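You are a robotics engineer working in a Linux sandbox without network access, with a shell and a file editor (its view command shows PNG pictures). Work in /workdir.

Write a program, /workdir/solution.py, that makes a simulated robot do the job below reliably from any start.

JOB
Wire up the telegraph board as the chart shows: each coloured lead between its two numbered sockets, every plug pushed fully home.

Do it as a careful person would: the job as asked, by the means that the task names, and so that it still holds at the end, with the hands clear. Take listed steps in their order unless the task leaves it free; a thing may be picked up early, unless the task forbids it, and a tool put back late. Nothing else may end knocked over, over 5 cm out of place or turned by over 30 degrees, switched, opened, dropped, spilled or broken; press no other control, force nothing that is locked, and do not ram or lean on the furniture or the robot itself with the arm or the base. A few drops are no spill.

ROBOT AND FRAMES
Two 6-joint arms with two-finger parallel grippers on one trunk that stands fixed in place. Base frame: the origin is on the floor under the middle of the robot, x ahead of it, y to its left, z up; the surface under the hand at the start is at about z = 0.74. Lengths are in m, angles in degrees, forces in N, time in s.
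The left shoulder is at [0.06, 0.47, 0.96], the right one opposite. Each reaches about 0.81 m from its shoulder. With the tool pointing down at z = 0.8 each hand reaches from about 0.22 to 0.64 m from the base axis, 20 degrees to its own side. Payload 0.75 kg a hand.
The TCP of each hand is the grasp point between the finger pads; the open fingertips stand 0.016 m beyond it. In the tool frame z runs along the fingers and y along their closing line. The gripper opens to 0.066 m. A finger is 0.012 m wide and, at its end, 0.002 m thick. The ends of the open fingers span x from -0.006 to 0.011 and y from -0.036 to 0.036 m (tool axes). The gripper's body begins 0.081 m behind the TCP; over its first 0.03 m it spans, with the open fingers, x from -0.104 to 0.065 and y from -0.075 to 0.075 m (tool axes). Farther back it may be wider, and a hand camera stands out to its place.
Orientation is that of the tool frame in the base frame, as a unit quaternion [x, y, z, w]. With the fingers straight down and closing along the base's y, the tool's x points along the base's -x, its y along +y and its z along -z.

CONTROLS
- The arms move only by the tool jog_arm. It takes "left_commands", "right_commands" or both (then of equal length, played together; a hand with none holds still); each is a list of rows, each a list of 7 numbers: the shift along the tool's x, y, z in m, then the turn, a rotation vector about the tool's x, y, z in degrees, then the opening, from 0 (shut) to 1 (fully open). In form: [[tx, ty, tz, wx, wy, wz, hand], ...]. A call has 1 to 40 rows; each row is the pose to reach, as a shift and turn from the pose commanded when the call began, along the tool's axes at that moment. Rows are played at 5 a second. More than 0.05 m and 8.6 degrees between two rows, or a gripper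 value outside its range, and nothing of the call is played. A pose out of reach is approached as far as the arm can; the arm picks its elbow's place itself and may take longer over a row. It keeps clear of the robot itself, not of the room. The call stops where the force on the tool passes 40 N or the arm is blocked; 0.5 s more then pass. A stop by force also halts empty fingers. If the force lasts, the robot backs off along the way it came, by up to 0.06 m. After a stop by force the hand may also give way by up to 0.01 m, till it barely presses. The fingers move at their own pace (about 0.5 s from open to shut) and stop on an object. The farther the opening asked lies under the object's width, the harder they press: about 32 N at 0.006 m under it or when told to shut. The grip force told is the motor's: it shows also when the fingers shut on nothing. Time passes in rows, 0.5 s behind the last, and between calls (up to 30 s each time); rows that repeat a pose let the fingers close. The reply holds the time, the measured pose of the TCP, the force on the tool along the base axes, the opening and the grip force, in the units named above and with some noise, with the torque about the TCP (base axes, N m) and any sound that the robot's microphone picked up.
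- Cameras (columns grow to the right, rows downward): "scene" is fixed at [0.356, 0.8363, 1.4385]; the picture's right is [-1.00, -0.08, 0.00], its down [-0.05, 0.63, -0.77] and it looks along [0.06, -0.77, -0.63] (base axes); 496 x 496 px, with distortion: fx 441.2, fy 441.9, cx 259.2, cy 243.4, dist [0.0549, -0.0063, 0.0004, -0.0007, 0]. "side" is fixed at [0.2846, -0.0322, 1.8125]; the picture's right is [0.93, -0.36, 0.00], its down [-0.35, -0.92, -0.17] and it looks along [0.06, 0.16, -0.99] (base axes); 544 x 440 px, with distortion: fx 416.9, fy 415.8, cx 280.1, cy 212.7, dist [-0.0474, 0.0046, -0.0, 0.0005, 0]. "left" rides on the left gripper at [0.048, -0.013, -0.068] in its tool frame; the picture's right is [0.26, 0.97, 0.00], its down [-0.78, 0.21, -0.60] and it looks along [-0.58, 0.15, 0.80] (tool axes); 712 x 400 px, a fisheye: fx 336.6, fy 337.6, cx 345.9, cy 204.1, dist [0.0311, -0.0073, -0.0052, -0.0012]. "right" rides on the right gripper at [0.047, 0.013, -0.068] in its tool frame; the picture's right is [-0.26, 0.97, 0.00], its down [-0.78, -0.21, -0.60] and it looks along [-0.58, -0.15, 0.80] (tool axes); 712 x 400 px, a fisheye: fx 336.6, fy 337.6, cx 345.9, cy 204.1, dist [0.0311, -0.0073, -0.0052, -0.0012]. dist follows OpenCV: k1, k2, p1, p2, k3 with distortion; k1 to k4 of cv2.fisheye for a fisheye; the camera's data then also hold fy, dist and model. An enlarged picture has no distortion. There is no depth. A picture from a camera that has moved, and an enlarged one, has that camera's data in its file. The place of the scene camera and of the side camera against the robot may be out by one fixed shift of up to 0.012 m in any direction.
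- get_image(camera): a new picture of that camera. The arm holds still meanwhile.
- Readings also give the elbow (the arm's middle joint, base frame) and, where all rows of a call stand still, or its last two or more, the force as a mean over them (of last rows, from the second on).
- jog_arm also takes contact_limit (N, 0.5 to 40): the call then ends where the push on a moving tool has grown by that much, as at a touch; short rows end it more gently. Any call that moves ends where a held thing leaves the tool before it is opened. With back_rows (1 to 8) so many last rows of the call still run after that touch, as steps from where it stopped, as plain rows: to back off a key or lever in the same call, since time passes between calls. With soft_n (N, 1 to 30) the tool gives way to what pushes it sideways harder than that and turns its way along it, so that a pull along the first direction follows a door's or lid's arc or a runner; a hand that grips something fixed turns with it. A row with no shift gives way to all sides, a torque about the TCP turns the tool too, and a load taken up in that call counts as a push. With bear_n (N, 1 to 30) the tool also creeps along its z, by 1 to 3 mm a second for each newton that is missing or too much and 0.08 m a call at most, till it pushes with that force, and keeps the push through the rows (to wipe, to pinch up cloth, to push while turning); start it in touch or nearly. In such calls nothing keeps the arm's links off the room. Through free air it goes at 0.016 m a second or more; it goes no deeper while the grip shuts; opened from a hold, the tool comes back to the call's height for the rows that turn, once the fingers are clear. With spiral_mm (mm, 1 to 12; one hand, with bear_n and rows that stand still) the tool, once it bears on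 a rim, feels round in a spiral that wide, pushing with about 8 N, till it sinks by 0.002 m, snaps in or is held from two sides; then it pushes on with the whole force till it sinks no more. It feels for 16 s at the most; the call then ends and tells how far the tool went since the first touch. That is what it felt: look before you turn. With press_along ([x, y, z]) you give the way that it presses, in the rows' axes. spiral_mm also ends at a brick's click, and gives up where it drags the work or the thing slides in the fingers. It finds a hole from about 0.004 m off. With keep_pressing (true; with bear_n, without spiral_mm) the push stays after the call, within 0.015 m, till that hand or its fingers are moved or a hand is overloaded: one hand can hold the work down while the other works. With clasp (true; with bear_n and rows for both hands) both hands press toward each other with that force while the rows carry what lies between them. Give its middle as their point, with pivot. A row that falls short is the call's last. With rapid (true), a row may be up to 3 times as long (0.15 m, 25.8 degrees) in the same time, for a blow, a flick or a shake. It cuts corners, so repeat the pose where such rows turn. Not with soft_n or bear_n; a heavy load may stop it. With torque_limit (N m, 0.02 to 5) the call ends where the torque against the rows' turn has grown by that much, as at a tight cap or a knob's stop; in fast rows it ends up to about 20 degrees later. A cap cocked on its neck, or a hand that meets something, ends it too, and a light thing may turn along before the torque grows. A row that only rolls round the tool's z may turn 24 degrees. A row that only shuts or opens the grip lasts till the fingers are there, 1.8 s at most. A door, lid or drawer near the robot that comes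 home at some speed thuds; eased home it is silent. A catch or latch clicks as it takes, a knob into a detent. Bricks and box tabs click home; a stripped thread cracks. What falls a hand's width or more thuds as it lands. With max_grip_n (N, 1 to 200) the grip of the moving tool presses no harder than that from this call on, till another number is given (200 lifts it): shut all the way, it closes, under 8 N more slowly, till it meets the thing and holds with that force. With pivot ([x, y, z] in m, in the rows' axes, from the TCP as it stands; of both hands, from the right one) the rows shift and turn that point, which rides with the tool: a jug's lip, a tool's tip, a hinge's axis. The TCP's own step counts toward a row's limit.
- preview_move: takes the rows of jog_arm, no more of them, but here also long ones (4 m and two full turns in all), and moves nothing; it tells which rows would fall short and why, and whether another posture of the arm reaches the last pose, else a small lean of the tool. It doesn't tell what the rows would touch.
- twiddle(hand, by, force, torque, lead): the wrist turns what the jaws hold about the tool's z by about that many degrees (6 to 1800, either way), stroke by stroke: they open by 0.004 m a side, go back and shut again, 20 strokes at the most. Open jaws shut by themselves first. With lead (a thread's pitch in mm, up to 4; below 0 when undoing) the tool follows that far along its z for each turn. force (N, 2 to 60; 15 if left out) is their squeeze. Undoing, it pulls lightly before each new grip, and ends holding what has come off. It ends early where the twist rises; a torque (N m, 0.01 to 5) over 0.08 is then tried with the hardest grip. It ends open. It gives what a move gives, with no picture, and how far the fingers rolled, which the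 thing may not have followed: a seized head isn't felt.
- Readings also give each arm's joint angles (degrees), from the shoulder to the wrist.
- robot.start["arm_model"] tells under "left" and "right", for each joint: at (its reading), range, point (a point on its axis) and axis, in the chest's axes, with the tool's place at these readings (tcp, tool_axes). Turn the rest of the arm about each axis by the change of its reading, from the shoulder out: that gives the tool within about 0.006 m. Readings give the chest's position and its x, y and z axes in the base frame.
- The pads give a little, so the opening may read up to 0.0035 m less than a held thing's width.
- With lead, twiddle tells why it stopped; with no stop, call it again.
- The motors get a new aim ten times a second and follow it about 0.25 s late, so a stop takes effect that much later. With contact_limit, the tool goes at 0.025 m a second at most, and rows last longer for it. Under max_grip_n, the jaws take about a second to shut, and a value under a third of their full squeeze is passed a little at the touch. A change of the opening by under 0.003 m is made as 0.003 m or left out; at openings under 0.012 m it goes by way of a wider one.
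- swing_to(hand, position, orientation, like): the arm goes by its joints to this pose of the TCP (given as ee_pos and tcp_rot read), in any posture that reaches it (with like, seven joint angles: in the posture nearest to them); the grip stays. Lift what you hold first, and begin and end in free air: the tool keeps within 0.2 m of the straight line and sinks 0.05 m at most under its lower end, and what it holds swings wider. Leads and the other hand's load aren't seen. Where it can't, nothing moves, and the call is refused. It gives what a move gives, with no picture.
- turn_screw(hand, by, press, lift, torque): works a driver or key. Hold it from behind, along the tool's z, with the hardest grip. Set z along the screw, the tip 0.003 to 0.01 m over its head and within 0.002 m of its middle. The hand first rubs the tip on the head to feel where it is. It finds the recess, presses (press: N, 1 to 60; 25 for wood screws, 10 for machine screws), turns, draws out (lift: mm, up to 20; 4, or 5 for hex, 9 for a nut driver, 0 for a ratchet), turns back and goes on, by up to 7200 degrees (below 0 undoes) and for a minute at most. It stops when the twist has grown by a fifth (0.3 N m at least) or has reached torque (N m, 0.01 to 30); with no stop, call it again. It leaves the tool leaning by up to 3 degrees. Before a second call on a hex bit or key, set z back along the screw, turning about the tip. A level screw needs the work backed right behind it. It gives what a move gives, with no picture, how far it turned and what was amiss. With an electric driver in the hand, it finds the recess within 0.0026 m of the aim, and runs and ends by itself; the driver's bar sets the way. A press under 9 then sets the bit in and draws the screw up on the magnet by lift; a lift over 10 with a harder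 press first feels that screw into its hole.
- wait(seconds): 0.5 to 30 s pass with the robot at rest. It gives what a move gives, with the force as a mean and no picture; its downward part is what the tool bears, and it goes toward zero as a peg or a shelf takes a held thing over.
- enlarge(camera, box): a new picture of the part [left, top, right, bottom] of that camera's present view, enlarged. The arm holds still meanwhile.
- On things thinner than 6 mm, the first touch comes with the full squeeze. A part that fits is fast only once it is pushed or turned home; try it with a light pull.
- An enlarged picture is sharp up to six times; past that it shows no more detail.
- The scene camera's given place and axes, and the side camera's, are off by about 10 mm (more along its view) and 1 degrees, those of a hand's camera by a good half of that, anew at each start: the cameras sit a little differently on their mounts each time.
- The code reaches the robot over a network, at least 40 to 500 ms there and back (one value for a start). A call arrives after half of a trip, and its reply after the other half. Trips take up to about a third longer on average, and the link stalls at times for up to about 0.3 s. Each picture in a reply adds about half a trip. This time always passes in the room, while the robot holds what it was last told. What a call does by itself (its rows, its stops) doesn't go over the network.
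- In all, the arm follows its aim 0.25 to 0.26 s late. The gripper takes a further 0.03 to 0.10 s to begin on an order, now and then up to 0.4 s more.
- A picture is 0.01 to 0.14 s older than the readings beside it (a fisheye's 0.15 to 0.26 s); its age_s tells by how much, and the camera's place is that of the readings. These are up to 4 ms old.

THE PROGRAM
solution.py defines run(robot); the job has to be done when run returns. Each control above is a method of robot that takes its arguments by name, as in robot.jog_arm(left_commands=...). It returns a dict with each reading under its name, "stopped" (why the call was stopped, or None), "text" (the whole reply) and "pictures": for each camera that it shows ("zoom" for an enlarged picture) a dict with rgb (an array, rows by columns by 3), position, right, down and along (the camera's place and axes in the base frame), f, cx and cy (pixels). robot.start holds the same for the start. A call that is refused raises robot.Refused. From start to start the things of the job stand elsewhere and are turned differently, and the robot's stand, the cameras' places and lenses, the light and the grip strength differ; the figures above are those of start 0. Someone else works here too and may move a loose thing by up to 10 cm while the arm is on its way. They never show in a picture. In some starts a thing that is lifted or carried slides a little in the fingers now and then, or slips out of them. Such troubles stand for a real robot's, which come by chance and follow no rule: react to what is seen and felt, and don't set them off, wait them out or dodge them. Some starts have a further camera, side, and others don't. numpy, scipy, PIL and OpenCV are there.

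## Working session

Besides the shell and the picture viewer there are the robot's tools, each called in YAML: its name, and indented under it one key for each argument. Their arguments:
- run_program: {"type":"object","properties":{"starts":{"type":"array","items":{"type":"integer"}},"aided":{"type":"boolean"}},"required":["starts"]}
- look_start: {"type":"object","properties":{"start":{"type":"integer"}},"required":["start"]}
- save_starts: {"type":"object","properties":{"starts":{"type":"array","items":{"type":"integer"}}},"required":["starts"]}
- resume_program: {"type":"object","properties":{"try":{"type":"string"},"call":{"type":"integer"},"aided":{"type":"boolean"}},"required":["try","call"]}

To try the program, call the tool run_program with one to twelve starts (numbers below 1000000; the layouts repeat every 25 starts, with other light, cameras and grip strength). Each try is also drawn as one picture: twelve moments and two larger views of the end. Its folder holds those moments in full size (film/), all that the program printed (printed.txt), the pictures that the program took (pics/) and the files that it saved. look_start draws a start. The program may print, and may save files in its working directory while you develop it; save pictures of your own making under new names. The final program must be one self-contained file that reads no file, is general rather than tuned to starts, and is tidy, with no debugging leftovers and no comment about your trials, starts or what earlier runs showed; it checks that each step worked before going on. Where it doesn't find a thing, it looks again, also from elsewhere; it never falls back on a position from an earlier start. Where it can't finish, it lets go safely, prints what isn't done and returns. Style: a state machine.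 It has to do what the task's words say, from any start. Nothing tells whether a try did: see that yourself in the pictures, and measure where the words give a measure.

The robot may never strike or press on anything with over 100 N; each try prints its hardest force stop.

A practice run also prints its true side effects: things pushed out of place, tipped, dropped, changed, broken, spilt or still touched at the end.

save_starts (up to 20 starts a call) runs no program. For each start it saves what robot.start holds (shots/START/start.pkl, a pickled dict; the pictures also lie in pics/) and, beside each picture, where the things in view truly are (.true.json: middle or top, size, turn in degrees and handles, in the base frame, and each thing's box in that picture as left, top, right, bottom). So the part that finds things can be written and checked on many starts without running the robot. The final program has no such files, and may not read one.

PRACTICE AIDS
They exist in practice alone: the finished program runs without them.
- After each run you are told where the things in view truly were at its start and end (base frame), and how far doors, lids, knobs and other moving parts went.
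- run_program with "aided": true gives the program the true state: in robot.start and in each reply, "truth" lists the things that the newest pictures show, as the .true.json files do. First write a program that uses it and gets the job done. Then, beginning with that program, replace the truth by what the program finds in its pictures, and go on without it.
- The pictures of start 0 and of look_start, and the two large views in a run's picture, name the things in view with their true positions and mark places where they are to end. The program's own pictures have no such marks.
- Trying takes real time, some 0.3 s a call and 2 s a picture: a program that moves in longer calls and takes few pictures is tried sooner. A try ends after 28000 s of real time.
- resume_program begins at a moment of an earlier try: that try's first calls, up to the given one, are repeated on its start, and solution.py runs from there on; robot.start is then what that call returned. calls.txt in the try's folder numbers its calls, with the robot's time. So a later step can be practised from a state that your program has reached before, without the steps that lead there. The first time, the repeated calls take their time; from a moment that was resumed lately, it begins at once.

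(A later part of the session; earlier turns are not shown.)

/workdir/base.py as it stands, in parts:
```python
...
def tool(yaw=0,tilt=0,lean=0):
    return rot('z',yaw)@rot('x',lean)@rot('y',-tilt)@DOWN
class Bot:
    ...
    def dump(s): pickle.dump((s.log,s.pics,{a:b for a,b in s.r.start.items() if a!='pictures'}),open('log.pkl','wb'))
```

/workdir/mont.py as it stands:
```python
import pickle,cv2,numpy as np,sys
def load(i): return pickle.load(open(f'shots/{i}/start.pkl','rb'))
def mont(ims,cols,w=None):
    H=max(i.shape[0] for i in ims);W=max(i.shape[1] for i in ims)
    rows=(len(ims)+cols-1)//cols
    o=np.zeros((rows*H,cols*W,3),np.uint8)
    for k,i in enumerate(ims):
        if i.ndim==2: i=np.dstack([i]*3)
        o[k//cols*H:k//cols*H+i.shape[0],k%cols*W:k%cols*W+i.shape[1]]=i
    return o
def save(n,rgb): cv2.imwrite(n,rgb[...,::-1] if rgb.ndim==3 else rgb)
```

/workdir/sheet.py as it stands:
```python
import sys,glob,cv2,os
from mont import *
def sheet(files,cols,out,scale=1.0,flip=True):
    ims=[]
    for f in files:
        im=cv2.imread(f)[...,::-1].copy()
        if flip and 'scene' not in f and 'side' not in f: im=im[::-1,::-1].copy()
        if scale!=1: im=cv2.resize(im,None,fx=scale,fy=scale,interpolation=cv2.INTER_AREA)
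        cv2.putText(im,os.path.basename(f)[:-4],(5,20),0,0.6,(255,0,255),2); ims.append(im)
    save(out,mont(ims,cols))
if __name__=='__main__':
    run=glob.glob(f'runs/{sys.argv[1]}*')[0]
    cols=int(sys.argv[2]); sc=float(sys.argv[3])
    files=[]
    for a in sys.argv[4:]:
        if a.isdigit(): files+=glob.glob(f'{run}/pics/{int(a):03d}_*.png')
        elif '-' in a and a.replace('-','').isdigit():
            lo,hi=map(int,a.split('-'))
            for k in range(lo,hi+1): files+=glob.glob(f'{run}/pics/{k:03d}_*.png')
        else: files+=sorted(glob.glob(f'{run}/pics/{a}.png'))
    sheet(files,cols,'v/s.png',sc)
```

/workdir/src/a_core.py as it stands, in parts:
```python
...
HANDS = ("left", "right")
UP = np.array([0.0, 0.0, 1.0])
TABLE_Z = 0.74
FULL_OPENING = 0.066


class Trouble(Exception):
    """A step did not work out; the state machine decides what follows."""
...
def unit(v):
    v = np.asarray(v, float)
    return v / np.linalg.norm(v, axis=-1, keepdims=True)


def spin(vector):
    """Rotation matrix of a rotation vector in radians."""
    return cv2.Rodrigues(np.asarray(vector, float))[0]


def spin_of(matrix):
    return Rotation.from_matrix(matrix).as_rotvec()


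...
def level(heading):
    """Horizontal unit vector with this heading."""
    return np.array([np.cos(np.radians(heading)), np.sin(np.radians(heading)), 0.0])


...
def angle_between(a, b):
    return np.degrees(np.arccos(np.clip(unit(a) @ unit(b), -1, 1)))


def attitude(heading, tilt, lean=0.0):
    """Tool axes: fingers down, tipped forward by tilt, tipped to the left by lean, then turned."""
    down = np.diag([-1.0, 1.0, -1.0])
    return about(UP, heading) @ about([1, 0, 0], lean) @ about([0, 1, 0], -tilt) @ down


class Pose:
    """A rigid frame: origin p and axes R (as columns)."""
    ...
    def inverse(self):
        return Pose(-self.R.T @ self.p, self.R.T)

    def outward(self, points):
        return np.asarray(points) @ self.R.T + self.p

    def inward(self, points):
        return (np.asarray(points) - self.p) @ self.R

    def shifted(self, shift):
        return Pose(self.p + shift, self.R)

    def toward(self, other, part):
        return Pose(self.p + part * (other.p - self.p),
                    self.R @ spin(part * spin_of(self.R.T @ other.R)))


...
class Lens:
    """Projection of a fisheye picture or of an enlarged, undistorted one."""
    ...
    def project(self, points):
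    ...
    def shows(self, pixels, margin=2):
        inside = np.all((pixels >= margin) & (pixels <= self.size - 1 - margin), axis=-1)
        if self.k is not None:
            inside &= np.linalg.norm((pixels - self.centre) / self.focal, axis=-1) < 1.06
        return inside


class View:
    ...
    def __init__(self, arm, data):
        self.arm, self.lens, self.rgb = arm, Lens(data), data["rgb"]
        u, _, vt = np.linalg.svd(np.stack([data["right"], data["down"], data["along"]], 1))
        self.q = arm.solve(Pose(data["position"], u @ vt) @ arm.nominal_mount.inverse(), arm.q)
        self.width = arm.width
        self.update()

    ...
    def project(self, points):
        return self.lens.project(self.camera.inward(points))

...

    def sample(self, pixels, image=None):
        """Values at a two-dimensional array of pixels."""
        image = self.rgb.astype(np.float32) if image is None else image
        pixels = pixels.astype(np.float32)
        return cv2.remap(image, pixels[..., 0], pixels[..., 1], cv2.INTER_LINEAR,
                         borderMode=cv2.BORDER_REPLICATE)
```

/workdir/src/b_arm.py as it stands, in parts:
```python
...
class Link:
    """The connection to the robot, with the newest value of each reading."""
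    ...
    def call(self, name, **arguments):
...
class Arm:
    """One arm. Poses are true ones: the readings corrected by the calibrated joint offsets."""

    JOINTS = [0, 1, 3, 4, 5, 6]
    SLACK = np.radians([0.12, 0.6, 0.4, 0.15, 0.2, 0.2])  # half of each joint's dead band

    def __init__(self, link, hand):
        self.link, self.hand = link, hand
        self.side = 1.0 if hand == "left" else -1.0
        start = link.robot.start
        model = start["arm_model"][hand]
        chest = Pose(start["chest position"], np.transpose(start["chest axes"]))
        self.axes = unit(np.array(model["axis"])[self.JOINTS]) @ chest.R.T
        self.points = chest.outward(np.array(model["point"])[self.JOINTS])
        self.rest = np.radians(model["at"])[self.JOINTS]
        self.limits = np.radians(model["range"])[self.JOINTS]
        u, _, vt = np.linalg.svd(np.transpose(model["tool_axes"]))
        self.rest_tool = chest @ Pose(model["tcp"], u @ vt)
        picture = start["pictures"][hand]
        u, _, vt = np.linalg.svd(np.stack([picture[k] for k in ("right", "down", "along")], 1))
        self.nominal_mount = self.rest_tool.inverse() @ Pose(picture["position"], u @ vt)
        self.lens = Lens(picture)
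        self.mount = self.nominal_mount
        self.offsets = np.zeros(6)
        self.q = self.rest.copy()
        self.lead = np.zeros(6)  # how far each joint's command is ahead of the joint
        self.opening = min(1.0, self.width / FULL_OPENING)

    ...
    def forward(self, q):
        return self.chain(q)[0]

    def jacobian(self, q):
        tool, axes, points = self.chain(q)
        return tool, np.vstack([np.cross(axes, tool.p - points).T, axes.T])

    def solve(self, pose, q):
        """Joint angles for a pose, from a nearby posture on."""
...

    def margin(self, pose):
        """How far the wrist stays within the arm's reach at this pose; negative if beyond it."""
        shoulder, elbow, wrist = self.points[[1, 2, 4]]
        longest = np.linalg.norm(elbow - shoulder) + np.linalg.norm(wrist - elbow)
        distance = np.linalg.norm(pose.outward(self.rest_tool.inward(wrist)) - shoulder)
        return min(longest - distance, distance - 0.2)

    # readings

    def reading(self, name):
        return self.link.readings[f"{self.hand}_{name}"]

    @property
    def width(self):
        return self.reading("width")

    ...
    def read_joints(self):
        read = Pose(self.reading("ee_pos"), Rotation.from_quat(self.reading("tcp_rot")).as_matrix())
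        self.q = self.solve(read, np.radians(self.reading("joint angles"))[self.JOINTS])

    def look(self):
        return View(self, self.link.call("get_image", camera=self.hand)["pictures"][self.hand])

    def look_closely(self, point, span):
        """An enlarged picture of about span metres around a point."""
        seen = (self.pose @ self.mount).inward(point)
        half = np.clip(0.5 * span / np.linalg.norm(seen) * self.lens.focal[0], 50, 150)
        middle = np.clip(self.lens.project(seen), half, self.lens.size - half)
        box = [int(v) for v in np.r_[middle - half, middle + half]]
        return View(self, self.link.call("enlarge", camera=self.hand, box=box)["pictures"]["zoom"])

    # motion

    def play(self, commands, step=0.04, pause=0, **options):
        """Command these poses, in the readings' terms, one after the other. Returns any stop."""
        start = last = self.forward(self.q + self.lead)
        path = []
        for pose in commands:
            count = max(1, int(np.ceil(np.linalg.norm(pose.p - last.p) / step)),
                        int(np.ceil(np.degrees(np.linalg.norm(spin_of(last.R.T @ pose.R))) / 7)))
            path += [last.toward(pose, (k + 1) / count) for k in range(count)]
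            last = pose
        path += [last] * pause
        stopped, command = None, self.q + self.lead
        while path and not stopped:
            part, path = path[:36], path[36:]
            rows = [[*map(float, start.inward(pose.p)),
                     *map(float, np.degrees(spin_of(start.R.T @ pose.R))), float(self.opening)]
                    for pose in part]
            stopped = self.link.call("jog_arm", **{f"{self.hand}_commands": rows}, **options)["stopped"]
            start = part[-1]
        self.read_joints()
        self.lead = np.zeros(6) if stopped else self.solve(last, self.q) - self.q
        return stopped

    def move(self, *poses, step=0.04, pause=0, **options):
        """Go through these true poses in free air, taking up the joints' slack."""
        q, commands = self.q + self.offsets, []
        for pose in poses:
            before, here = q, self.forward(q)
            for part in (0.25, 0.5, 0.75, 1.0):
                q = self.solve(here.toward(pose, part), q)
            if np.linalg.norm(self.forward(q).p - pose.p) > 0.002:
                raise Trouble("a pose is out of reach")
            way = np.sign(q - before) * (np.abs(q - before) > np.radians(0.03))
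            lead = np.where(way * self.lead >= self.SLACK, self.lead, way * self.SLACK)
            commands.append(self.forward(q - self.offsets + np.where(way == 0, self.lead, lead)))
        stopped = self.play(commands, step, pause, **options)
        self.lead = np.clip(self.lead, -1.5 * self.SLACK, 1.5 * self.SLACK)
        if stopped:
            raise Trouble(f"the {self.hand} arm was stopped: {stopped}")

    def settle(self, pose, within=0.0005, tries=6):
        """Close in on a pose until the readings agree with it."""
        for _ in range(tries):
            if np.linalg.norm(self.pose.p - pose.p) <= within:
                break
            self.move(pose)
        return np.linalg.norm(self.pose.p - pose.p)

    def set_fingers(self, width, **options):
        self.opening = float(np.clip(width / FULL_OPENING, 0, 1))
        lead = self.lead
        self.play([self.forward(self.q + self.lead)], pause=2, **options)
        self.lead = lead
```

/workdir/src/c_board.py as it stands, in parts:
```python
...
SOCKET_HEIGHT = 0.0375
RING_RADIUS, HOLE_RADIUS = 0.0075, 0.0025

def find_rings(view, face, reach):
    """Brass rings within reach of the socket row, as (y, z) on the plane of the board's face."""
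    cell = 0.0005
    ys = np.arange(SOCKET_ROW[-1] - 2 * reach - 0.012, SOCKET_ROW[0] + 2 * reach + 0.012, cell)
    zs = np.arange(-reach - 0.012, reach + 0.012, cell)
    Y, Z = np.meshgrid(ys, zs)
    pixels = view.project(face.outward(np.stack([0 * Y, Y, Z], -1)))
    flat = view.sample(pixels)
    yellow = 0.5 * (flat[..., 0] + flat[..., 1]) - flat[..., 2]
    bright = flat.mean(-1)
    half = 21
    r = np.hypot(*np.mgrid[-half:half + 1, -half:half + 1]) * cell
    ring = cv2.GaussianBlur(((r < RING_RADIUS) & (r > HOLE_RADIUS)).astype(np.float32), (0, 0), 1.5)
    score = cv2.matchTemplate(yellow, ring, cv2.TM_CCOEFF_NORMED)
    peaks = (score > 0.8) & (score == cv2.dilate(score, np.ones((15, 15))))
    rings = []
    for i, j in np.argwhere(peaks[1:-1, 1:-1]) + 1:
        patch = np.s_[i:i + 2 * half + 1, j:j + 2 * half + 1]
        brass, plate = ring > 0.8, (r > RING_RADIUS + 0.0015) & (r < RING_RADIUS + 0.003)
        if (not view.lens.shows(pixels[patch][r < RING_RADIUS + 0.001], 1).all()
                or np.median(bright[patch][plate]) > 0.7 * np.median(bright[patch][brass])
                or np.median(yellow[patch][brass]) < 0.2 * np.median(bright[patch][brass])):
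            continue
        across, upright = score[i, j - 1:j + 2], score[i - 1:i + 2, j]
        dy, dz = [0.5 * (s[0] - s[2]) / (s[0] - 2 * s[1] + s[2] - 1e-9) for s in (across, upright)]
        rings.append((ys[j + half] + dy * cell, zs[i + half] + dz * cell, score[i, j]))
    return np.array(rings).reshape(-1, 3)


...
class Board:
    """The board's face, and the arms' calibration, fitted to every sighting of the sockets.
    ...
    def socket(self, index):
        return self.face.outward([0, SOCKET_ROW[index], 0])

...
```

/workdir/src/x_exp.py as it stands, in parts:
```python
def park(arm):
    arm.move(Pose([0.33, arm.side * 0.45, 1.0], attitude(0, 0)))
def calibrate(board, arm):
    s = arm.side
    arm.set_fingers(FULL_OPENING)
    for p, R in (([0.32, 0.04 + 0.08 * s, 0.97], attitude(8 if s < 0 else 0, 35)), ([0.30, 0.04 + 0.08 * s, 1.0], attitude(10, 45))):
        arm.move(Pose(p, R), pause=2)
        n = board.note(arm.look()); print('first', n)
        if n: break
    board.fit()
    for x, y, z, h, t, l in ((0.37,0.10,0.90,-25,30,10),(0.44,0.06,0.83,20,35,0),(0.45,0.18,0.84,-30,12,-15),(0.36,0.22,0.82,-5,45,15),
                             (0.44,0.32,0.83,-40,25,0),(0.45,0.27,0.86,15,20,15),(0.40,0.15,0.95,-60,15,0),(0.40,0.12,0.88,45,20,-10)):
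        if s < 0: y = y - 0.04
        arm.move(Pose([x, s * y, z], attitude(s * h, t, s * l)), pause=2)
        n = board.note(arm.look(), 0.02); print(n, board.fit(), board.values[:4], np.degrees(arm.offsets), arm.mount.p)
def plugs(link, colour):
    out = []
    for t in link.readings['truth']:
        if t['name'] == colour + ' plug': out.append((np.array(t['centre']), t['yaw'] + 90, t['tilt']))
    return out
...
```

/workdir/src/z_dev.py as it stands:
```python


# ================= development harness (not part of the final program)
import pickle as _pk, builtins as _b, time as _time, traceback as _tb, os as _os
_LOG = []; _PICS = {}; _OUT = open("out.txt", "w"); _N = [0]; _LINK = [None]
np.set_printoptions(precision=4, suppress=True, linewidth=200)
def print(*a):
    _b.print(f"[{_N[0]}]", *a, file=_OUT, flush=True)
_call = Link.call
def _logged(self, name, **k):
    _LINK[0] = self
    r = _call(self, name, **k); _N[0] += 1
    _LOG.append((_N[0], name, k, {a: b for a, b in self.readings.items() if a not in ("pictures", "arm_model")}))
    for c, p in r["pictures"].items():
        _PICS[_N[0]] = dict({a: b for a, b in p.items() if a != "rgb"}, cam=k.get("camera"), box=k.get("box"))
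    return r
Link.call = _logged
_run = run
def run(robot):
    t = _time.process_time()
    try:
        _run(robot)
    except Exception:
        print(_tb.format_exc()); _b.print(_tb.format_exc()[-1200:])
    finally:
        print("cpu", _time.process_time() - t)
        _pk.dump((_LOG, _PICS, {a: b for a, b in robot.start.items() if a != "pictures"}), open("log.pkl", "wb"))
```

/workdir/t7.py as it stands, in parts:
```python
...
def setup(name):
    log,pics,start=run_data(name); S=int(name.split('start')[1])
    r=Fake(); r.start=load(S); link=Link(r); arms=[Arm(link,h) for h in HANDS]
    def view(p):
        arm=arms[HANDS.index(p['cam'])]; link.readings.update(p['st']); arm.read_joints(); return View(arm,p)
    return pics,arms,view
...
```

```bash
cd /workdir; python3 - <<'E'
s=open('src/b_arm.py').read()
a=s.index("    def margin(self, pose):"); b=s.index("    # readings")
s=s[:a]+'''    def posture(self, pose):
        """Joint angles for a pose, elbow up and wrist bent down, and the reach left to spare."""
        shoulder, elbow, wrist = self.points[[1, 2, 4]]
        upper, fore = np.linalg.norm(elbow - shoulder), np.linalg.norm(wrist - elbow)

        def triangle(centre):
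            v = centre - shoulder
            d = np.linalg.norm(v)
            bend, lift = np.arccos(np.clip([(d * d - upper ** 2 - fore ** 2) / (2 * upper * fore),
                                            (d * d + upper ** 2 - fore ** 2) / (2 * upper * d)], -1, 1))
            return v, bend, lift + np.arcsin(v[2] / d)

        v0, bend0, lift0 = triangle(wrist)
        v, bend, lift = triangle(pose.outward(self.rest_tool.inward(wrist)))
        turns = [turn_about(self.axes[0], v0, v), lift0 - lift, bend - bend0]
        R = spin(self.axes[0] * turns[0]) @ spin(self.axes[1] * turns[1]) @ spin(self.axes[2] * turns[2])
        z0, z = self.rest_tool.R[:, 2], R.T @ pose.R[:, 2]
        turns += [turn_about(self.axes[3], z0, z),
                  np.radians(angle_between(wrist - elbow, z) - angle_between(wrist - elbow, z0))]
        R = R @ spin(self.axes[3] * turns[3]) @ spin(self.axes[4] * turns[4])
        turns.append(turn_about(self.axes[5], self.rest_tool.R[:, 0], R.T @ pose.R[:, 0]))
        distance = np.linalg.norm(v)
        return (self.rest + turns + np.pi) % (2 * np.pi) - np.pi, min(upper + fore - distance, distance - 0.2)

    def ease(self, pose):
        """How well the arm can take a pose: 1 with room on all sides, 0 at a limit, below 0 not at all."""
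        q, spare = self.posture(pose)
        q = q - self.offsets
        room = np.degrees(np.minimum(q - self.limits[:, 0], self.limits[:, 1] - q)).min()
        return min(1.0, (spare - 0.008) / 0.04, (room - 6) / 10, (np.degrees(q[4]) - 10) / 12,
                   (115 - abs(np.degrees(q[3]))) / 20)

'''+s[b:]
a=s.index("    # motion")
s=s[:a]+'''    # motion

    def play(self, commands, pause=0, **options):
        """Command these joint angles one after the other. Raises Trouble if the arm is stopped."""
        before, start = self.q, self.forward(self.q + self.lead)
        path = [self.forward(q) for q in commands]
        path += path[-1:] * pause
        while path:
            part, path = path[:40], path[40:]
            rows = [[*map(float, start.inward(pose.p)),
                     *map(float, np.degrees(spin_of(start.R.T @ pose.R))), self.opening] for pose in part]
            reply = self.link.call("jog_arm", **{f"{self.hand}_commands": rows}, **options)
            self.read_joints()
            if reply["stopped"] or "out of reach" in reply["text"]:
                self.lead = np.zeros(6)
                raise Trouble(f"the {self.hand} arm did not get there: {reply['stopped'] or 'out of reach'}")
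            start = part[-1]
        self.lead = commands[-1] - self.q

    def move(self, *poses, step=0.035, pause=0, **options):
        """Go through these poses in free air, on straight lines where the wrist allows it."""
        q, here, commands = self.q + self.offsets, self.pose, []
        for pose in poses:
            if self.ease(pose) < -0.1:
                raise Trouble(f"a pose is out of the {self.hand} arm's reach")
            goal = self.posture(pose)[0]
            count = int(max(np.linalg.norm(pose.p - here.p) / step, np.degrees(np.abs(goal - q).max()) / 9,
                            np.degrees(np.linalg.norm(spin_of(here.R.T @ pose.R))) / 6)) + 1
            parts = np.arange(1, count + 1) / count
            path = [self.posture(here.toward(pose, part))[0] for part in parts]
            if (np.abs(np.diff([q] + path, axis=0)).max() > np.radians(16)
                    or min(p[4] for p in path) < np.radians(8)):
                parts = np.arange(1, 2 * count + 1) / (2 * count)
                path = [self.posture(Pose(here.toward(pose, part).p, self.forward(q + part * (goal - q)).R))[0]
                        for part in parts]
            for point in path:
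                way = np.sign(point - q) * (np.abs(point - q) > np.radians(0.1))
                commands.append(point - self.offsets + np.where(way == 0, self.lead, way * self.slack))
                q = point
            here = pose
        self.play(commands, pause, **options)
        self.lead = np.clip(self.lead, -self.slack, self.slack)

    def nudge(self, shift):
        """A small shift of the TCP by the three large joints, whose slack is taken up and learnt."""
        J = self.jacobian(self.q + self.offsets)[1][:3, :3]
        turn = np.r_[np.linalg.solve(J.T @ J + 4e-4 * np.eye(3), J.T @ shift), 0, 0, 0]
        turn[:3] *= np.abs(turn[:3]) * np.linalg.norm(J, axis=0) > 0.0002
        way, before = np.sign(turn), self.q
        lead = np.where(way * self.lead >= 0.8 * self.slack, self.lead, 0.8 * way * self.slack)
        self.play([self.q + turn + np.where(way == 0, self.lead, lead)])
        moved = way * (self.q - before) > np.radians(0.06)
        self.slack = np.where(moved, np.clip(0.7 * self.slack + 0.3 * way * self.lead, 0, 2 * self.SLACK), self.slack)
        self.lead = np.where(moved, way * self.slack, self.lead)
        self.lead[3:] = 0

    def settle(self, point, goal, within=0.0005, tries=8):
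        """Bring a point that rides with the tool to a goal; returns what is left of the way."""
        for _ in range(tries):
            miss = goal - self.pose.outward(point)
            if np.linalg.norm(miss) <= within:
                break
            self.nudge(miss)
        return goal - self.pose.outward(point)

    def set_fingers(self, width, **options):
        self.opening = float(np.clip(width / FULL_OPENING, 0, 1))
        self.play([self.q + self.lead], pause=2, **options)
'''
s=s.replace("SLACK = np.radians([0.12, 0.6, 0.4, 0.15, 0.2, 0.2])  # half of each joint's dead band","SLACK = np.radians([0.1, 0.6, 0.4, 0, 0, 0])  # half of each large joint's dead band")
s=s.replace("        self.opening = min(","        self.slack = self.SLACK.copy()\n        self.opening = min(")
open('src/b_arm.py','w').write(s)
s=open('src/a_core.py').read()
s=s.replace('''def attitude(''','''def turn_about(axis, a, b):
    """The turn about an axis, in radians, that takes a to b's side of it."""
    a, b = a - axis * (axis @ a), b - axis * (axis @ b)
    return np.arctan2(axis @ np.cross(a, b), a @ b)


def attitude(''')
open('src/a_core.py','w').write(s)
s=open('src/c_board.py').read()
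s=s.replace("RING_RADIUS, HOLE_RADIUS = 0.0075, 0.0025","RING_RADIUS, HOLE_RADIUS = 0.0079, 0.003").replace("half = 21","half = 22")
open('src/c_board.py','w').write(s)
E
cat > src/d_plug.py <<'E'


# ---------------------------------------------------------------- plugs

# A plug's frame has its origin in the middle of the body's front face and its x along the pin.
PLUG_RADIUS, PIN_LENGTH = 0.0067, 0.0133
PLUG_PROFILE = [(0.0, 0.005), (-0.0024, PLUG_RADIUS), (-0.0268, PLUG_RADIUS), (-0.0308, 0.0043)]
PLUG_MIDDLE = np.array([-0.015, 0.0, 0.0])
PIN_TIP = np.array([PIN_LENGTH, 0.0, 0.0])
PLUG_SKIN = np.array([(s, r * np.cos(a), r * np.sin(a)) for s, r in PLUG_PROFILE
                      for a in np.linspace(0, 2 * np.pi, 64, endpoint=False)])
TINTS = {"red": (0.66, 0.18, 0.16), "yellow": (0.51, 0.40, 0.09), "green": (0.20, 0.55, 0.25),
         "blue": (0.19, 0.28, 0.53), "white": (0.35, 0.33, 0.32)}


def plug_frame(front, axis):
    x = unit(axis)
    y = unit(np.cross(UP, x) + [0, 1e-9, 0])
    return Pose(front, np.stack([x, y, np.cross(x, y)], 1))


def likeness(rgb, colour, grey):
    """From 0 to 1, how much colours look like a lead's; grey is the table's colour."""
    ratio = rgb / grey
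    tint = (ratio + 0.04) / (ratio.sum(-1, keepdims=True) + 0.12) - 1 / 3
    strength = np.linalg.norm(tint, axis=-1)
    if colour == "white":
        return np.clip((0.09 - strength) / 0.03, 0, 1) * np.clip((ratio.mean(-1) - 0.45) / 0.25, 0, 1)
    own = np.array(TINTS[colour]) - 1 / 3
    along = tint @ unit(own)
    return (np.clip((along / np.linalg.norm(own) - 0.2) / 0.4, 0, 1)
            * np.clip((along / (strength + 1e-6) - 0.88) / 0.07, 0, 1))


def outline(view, plug):
    """Points on the body's outline in the plug's frame, with their pixels and outward normals."""
    pixels = view.project(plug.outward(PLUG_SKIN))
    hull = cv2.convexHull(pixels.astype(np.float32), returnPoints=False)[:, 0]
    points, normals = [], []
    for a, b in zip(hull, np.roll(hull, -1)):
        count = int(np.linalg.norm(PLUG_SKIN[b] - PLUG_SKIN[a]) / 0.0009) + 1
        dx, dy = unit(pixels[b] - pixels[a])
        normal = np.array([dy, -dx]) * np.sign(np.array([dy, -dx]) @ (pixels[a] - pixels.mean(0)))
        for part in (np.arange(count) + 0.5) / count:
            points.append(PLUG_SKIN[a] + part * (PLUG_SKIN[b] - PLUG_SKIN[a]))
            normals.append(normal)
    points = np.array(points)
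    return points, view.project(plug.outward(points)), np.array(normals)


def find_edges(view, plug, colour, reach):
    """For each point of the outline, the best edge within reach: points, normals, pixels, weights."""
    points, pixels, normals = outline(view, plug)
    middle = plug.outward(PLUG_MIDDLE)
    aside = unit(np.cross(middle - view.camera.p, view.camera.R[:, 0]))
    scale = np.linalg.norm(view.project(middle + 0.001 * aside) - view.project(middle)) / 0.001
    count = int(max(reach * scale, 1.5) * 2)
    steps = np.arange(-count - 6, count + 7) * 0.5
    tangents = normals[:, ::-1] * [1, -1]
    lines = pixels[:, None] + steps[None, :, None] * normals[:, None]
    colours = np.mean([view.sample(lines + k * tangents[:, None]) for k in (-1, 0, 1)], 0)
    like = likeness(colours, colour, view.arm.grey)
    contrast = np.linalg.norm(colours[:, 8:-4] - colours[:, 4:-8], axis=-1)
    if colour == "white":
        worth = np.minimum(contrast, 12 + 0.15 * contrast) * like[:, :-12]
    else:
        worth = np.minimum(contrast, 25 + 0.15 * contrast) * like[:, :-12] * (1 - 0.9 * like[:, 12:])
    peak = np.zeros_like(worth, bool)
    peak[:, 1:-1] = (contrast[:, 1:-1] >= contrast[:, :-2]) & (contrast[:, 1:-1] > contrast[:, 2:])
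    best = np.clip((worth * peak * (1 - 0.3 * np.linspace(-1, 1, worth.shape[1]) ** 2)).argmax(1), 1, 2 * count - 1)
    rows = np.arange(len(best))
    a, b, c = (contrast[rows, best + k] for k in (-1, 0, 1))
    offset = steps[best + 6] + 0.5 * np.clip(0.5 * (a - c) / (a - 2 * b + c - 1e-6), -0.5, 0.5)
    usable = view.lens.shows(pixels, 4) & ~view.hidden(plug.outward(points))
    weights = np.clip((worth * peak)[rows, best] / 12 - 0.25, 0, 1) * usable
    return points, normals / scale, pixels + offset[:, None] * normals, weights, usable


def fit_plug(views, plug, colour, prior, reaches=(0.003, 0.002, 0.001, 0.0006)):
    """Fit a plug to its outline in the views. Returns it, and the share of the outline that agrees."""
    def changed(v):
        return plug @ Pose(v[:3] + PLUG_MIDDLE - spin([0, *v[3:]]) @ PLUG_MIDDLE, spin([0, *v[3:]]))

    def gaps(pose):
        return np.concatenate([((view.project(pose.outward(points)) - pixels) * normals).sum(1)
                               for view, (points, normals, pixels, *_) in zip(views, edges)])

    for reach in reaches:
        edges = [find_edges(view, plug, colour, reach) for view in views]
        strength, usable = (np.concatenate([e[k] for e in edges]) for k in (3, 4))
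        weights, v = strength, np.zeros(5)
        for _ in range(3):
            v = least_squares(
                lambda v: np.r_[weights * gaps(changed(v)) / 0.0005, prior(changed(v)),
                                v / [0.01, 0.01, 0.01, 0.5, 0.5]],
                v, x_scale=[0.001, 0.001, 0.001, 0.05, 0.05], max_nfev=3).x
            weights = strength / np.sqrt(1 + (gaps(changed(v)) / (0.2 * reach)) ** 2) ** 1.5
        plug = changed(v)
    agree = (np.abs(gaps(plug)) < 0.6 * reaches[-1]) & (strength > 0.2)
    return plug, agree.sum() / max(usable.sum(), 0.4 * len(usable))
E
python3 - <<'E'
s=open('/workdir/src/a_core.py').read()
s=s.replace('''    def sample(self, pixels, image=None):''','''    def hidden(self, points):
        """Whether a finger lies between the camera and these points, or nearly."""
        eye, points = self.arm.mount.p, self.tool.inward(points)
        line = eye + np.linspace(0.25, 1, 76)[:, None] * (points - eye)[..., None, :]
        x, y, z = line[..., 0], np.abs(line[..., 1]) - self.width / 2, FINGER_END - line[..., 2]
        return ((z > -0.001) & (np.abs(x - FINGER_MIDDLE) < 0.0075 + 0.27 * z)
                & (y > 0.0008) & (y < 0.004 + 0.7 * z)).any(-1)

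    def sample(self, pixels, image=None):''')
s=s.replace("FULL_OPENING = 0.066\n","FULL_OPENING = 0.066\nFINGER_MIDDLE, FINGER_END = 0.0037, 0.0155  # along the tool's x and z\n")
s=s.replace("image = self.rgb.astype(np.float32) if image is None else image","image = self.rgb if image is None else image").replace('Lens(data), data["rgb"]','Lens(data), data["rgb"].astype(np.float32)')
open('/workdir/src/a_core.py','w').write(s)
s=open('/workdir/src/x_exp.py').read()
s=s[:s.index('def run(robot)')].replace("(0.36,0.22,0.82,-5,45,15)","(0.36,0.22,0.86,-5,30,15)").replace("(0.44,0.32,0.83,-40,25,0)","(0.44,0.30,0.84,-40,22,0)")
s+='''
def run(robot):
    link = Link(robot); arms = L, R = [Arm(link, h) for h in HANDS]; B = Board(arms)
    park(L); calibrate(B, R); park(R); calibrate(B, L)
    _pk.dump(B.values, open('values.pkl', 'wb'))
    L.move(Pose([0.36, 0.25, 0.9], attitude(0, 15)), pause=2); v = L.look()
    L.grey = np.median(v.rgb[20:120, 250:450].reshape(-1, 3), 0); print(L.grey)
    c, h, _ = plugs(link, 'red')[1]
    plug = plug_frame(c + 0.013 * level(h) + [0, 0, 0.0005], level(h))
    tilt = 22
    Rg = attitude(h, tilt); pad = np.array([FINGER_MIDDLE, 0, 0.008])
    def grasp(plug): return Pose(plug.outward(PLUG_MIDDLE) - Rg @ pad, Rg)
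    L.set_fingers(0.03)
    g = grasp(plug); L.move(g.shifted(0.06 * UP), g.shifted(0.025 * UP), pause=2)
    v = L.look_closely(plug.outward(PLUG_MIDDLE), 0.06)
    plug2, q = fit_plug([v], plug, 'red', lambda p: (p.outward([[0, 0, 0], [-0.03, 0, 0]])[:, 2] - 0.7467) / 0.003)
    print('fit', plug.p, plug2.p, plug2.R[:, 0], q)
    goal = plug2.outward(PLUG_MIDDLE); goal[2] = 0.7467
    for dz in (0.02, 0.006, 0.0):
        for k in range(6):
            miss = goal + dz * UP - L.pose.outward(pad); print(dz, miss * 1000, np.degrees(L.slack[:3]), L.reading('ft_force'))
            if np.linalg.norm(miss) < 0.0005: break
            L.nudge(miss)
    L.look_closely(goal, 0.06)
    L.set_fingers(0); print(L.width, L.reading('grasp_force'))
    L.look_closely(goal, 0.06)
    held = L.pose.inverse() @ plug2
    L.move(L.pose.shifted(0.04 * UP), step=0.01, pause=2); print(L.width, L.reading('grasp_force'))
    L.look()
    want = Pose(B.socket(4) - B.face.R[:, 0] * 0.04, B.face.R) @ held.inverse()
    L.move(want, pause=2); L.look(); v = L.look_closely(L.pose.outward(held.p), 0.06)
    p3, q = fit_plug([v], v.tool @ held, 'red', lambda p: v.tool.inward(p.outward([[0, 0, 0], [-0.03, 0, 0]]))[:, 1] / 0.002)
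    h3 = v.tool.inverse() @ p3; print('held', held.p, held.R[:, 0], h3.p, h3.R[:, 0], q)
    _pk.dump((B.values, L.grey, h3.p, h3.R), open('state.pkl', 'wb'))
    link.call('get_image', camera='scene')
'''
open('/workdir/src/x_exp.py','w').write(s)
E
cat > mk.sh <<'E'
cd /workdir; cat src/[a-w]_*.py $1 src/z_dev.py > solution.py
E
sh mk.sh src/x_exp.py; python3 - <<'E'
from t7 import *
pics,arms,view=setup('008_start1')
for a in arms:
    for p in pics[::4]:
        if p['cam']==a.hand:
            v=view(p); q,sp=a.posture(a.forward(v.q)); print(np.degrees(q-v.q),np.degrees(v.q),round(sp,3),round(a.ease(a.forward(v.q)),2))
E
```

```text
[-0.   -0.    0.01  0.04 -0.   -0.03] [ 31.27  28.42  96.83  20.    45.81 -11.86] 0.161 1.0
[-0.   -0.01  0.01  0.04 -0.   -0.03] [ 42.11  14.08  93.49   4.37  58.33 -21.79] 0.15 1.0
[-0.01 -0.01  0.01  0.08  0.01 -0.06] [ 28.04  30.06 102.88   4.86  44.76 -59.03] 0.184 1.0
[ 0.    0.    0.   -0.09  0.04  0.08] [ 40.36  31.28 107.77 -61.32  25.3   91.17] 0.203 1.0
[ 0.    0.   -0.   -0.02  0.03  0.01] [ 70.6   19.12  89.11 -36.09  59.82  77.63] 0.135 1.0
[ 0.01  0.    0.   -0.02  0.06  0.03] [ 63.62  23.03 122.15 -77.13  46.49 115.5 ] 0.144 1.0
[ 0.    0.   -0.01 -0.01  0.06  0.01] [ 57.24  33.54  78.32 -26.66  65.65 116.04] 0.101 1.0
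```

run_program:
  starts: [1]
  aided: true

```text
start 1: the program ran to its end; ended at 99 s after 61 calls; force stops 1, the hardest at 40 N; side effects: none; picture: runs/009_start1/film.png
truly, at the start (base frame, m): red lead middle [0.328, 0.242, 0.743]; red plug middle [0.432, 0.286, 0.746], turned -82.0 degrees; red plug middle [0.44, 0.23, 0.746], turned -82.0 degrees; blue lead middle [0.388, -0.189, 0.743]; blue plug middle [0.498, -0.159, 0.746], turned -89.0 degrees; blue plug middle [0.499, -0.215, 0.746], turned -89.0 degrees; green lead middle [0.337, 0.103, 0.743]; green plug middle [0.45, 0.096, 0.746], turned -108.0 degrees; green plug middle [0.433, 0.042, 0.746], turned -108.0 degrees; yellow lead middle [0.391, 0.336, 0.743]; yellow plug middle [0.5, 0.36, 0.746], turned -88.0 degrees; yellow plug middle [0.502, 0.304, 0.746], turned -88.0 degrees; white lead middle [0.367, -0.011, 0.743]; white plug middle [0.48, -0.013, 0.746], turned -105.0 degrees; white plug middle [0.465, -0.067, 0.746], turned -105.0 degrees
truly, at the end (base frame, m): red lead middle [0.328, 0.242, 0.743]; red plug middle [0.432, 0.286, 0.746], turned -82.0 degrees; red plug middle [0.44, 0.23, 0.746], turned -82.0 degrees; blue lead middle [0.388, -0.189, 0.743]; blue plug middle [0.498, -0.159, 0.746], turned -89.0 degrees; blue plug middle [0.499, -0.215, 0.746], turned -89.0 degrees; green lead middle [0.337, 0.103, 0.743]; green plug middle [0.45, 0.096, 0.746], turned -108.0 degrees; green plug middle [0.433, 0.042, 0.746], turned -108.0 degrees; yellow lead middle [0.391, 0.336, 0.743]; yellow plug middle [0.5, 0.36, 0.746], turned -88.0 degrees; yellow plug middle [0.502, 0.304, 0.746], turned -88.0 degrees; white lead middle [0.367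, -0.011, 0.743]; white plug middle [0.48, -0.013, 0.746], turned -105.0 degrees; white plug middle [0.465, -0.067, 0.746], turned -105.0 degrees; wiring chart middle [0.815, 0.207, 0.873], turned -80.0 degrees
Traceback (most recent call last):
  File "solution.py", line 685, in run
    _run(robot)
    ~~~~^^^^^^^
  File "solution.py", line 651, in run
    L.nudge(miss)
    ~~~~~~~^^^^^^
  File "solution.py", line 362, in nudge
    self.play([self.q + turn + np.where(way == 0, self.lead, lead)])
    ~~~~~~~~~^^^^^^^^^^^^^^^^^^^^^^^^^^^^^^^^^^^^^^^^^^^^^^^^^^^^^^^
  File "solution.py", line 327, in play
    raise Trouble(f"the {self.hand} arm did not get there: {reply['stopped'] or 'out of reach'}")
<run_path>.Trouble: the left arm did not get there: stopped in row 1 (left hand): the force on the tool passed its limit at 40 N (the readings are from after the stop); the commanded pose is now the measured one
```

```bash
cd /workdir; d=$(ls -d runs/* | tail -1); echo $d; tail -n +18 $d/out.txt; python3 sheet.py $(basename $d) 3 0.7 $(ls $d/pics/*.png | tail -7 | xargs -n1 basename | sed 's/.png//')
```

```text
runs/009_start1
[40] 5 0.5455796284509067 [0.544  0.1016 0.7772 0.0016] [-0.6396 -0.0259 -0.2444  1.3077 -0.4909  0.5913] [ 0.0413 -0.0154 -0.0729]
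[42] [164. 165. 176.]
[45] fit [0.4529 0.2318 0.7465] [0.4531 0.2336 0.7475] [0.9882 0.153  0.0079] 0.8357142857142857
[45] 0.02 [ 3.5884 -4.3866 -1.8244] [0.1 0.6 0.4] [-1.9, 2.3, 3.7]
[46] 0.02 [-0.1528 -1.193   0.8647] [0.1    0.5632 0.3806] [-4.4, 4.0, 2.1]
[47] 0.02 [0.6261 0.6559 0.794 ] [0.0639 0.5632 0.3806] [1.2, -0.1, -3.9]
[48] 0.02 [1.157  0.4075 0.9587] [0.0396 0.5632 0.3806] [2.4, -3.0, -3.8]
[49] 0.02 [-0.7696 -0.0128  0.0639] [0.0389 0.5632 0.3193] [-0.9, 1.8, -4.1]
[50] 0.02 [-0.7624 -0.5209  0.087 ] [0.0389 0.5632 0.3193] [5.6, -5.1, -4.3]
[51] 0.006 [  0.3381  -0.8033 -12.9277] [0.0389 0.5632 0.2668] [6.4, -5.6, -4.2]
[52] 0.006 [ 1.4881 -0.9043  0.0013] [0.0389 0.5698 0.3151] [-5.2, 4.4, 2.8]
[53] 0.006 [-0.1359  0.4714  0.6024] [0.0389 0.5229 0.273 ] [-4.6, 4.7, 2.0]
[54] 0.006 [ 0.1812 -0.2045  0.7016] [0.0474 0.5229 0.273 ] [3.2, -4.0, -4.0]
[55] 0.006 [-0.0053 -0.3153  0.6111] [0.0474 0.5229 0.273 ] [4.7, -4.4, -3.7]
[56] 0.006 [-0.0053 -0.3153  0.6111] [0.0474 0.5229 0.273 ] [4.5, -4.5, -5.1]
[57] 0.0 [-0.0053 -0.3153 -5.3889] [0.0474 0.5229 0.273 ] [2.4, -2.3, -4.1]
[58] 0.0 [-0.6022 -0.2821 -3.9698] [0.0474 0.6797 0.3453] [-11.4, 7.7, 12.8]
[59] 0.0 [-0.7912  0.1036 -3.9604] [0.06   0.8471 0.3705] [-15.7, 10.9, 21.9]
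[60] 0.0 [-1.0523  0.4778 -4.0602] [0.06   0.9933 0.3226] [-18.5, 14.2, 26.8]
[61] Traceback (most recent call last):
  File "solution.py", line 685, in run
    _run(robot)
    ~~~~^^^^^^^
  File "solution.py", line 651, in run
    L.nudge(miss)
    ~~~~~~~^^^^^^
  File "solution.py", line 362, in nudge
    self.play([self.q + turn + np.where(way == 0, self.lead, lead)])
    ~~~~~~~~~^^^^^^^^^^^^^^^^^^^^^^^^^^^^^^^^^^^^^^^^^^^^^^^^^^^^^^^
  File "solution.py", line 327, in play
    raise Trouble(f"the {self.hand} arm did not get there: {reply['stopped'] or 'out of reach'}")
<run_path>.Trouble: the left arm did not get there: stopped in row 1 (left hand): the force on the tool passed its limit at 40 N (the readings are from after the stop); the commanded pose is now the measured one

[61] cpu 13.515988972
```

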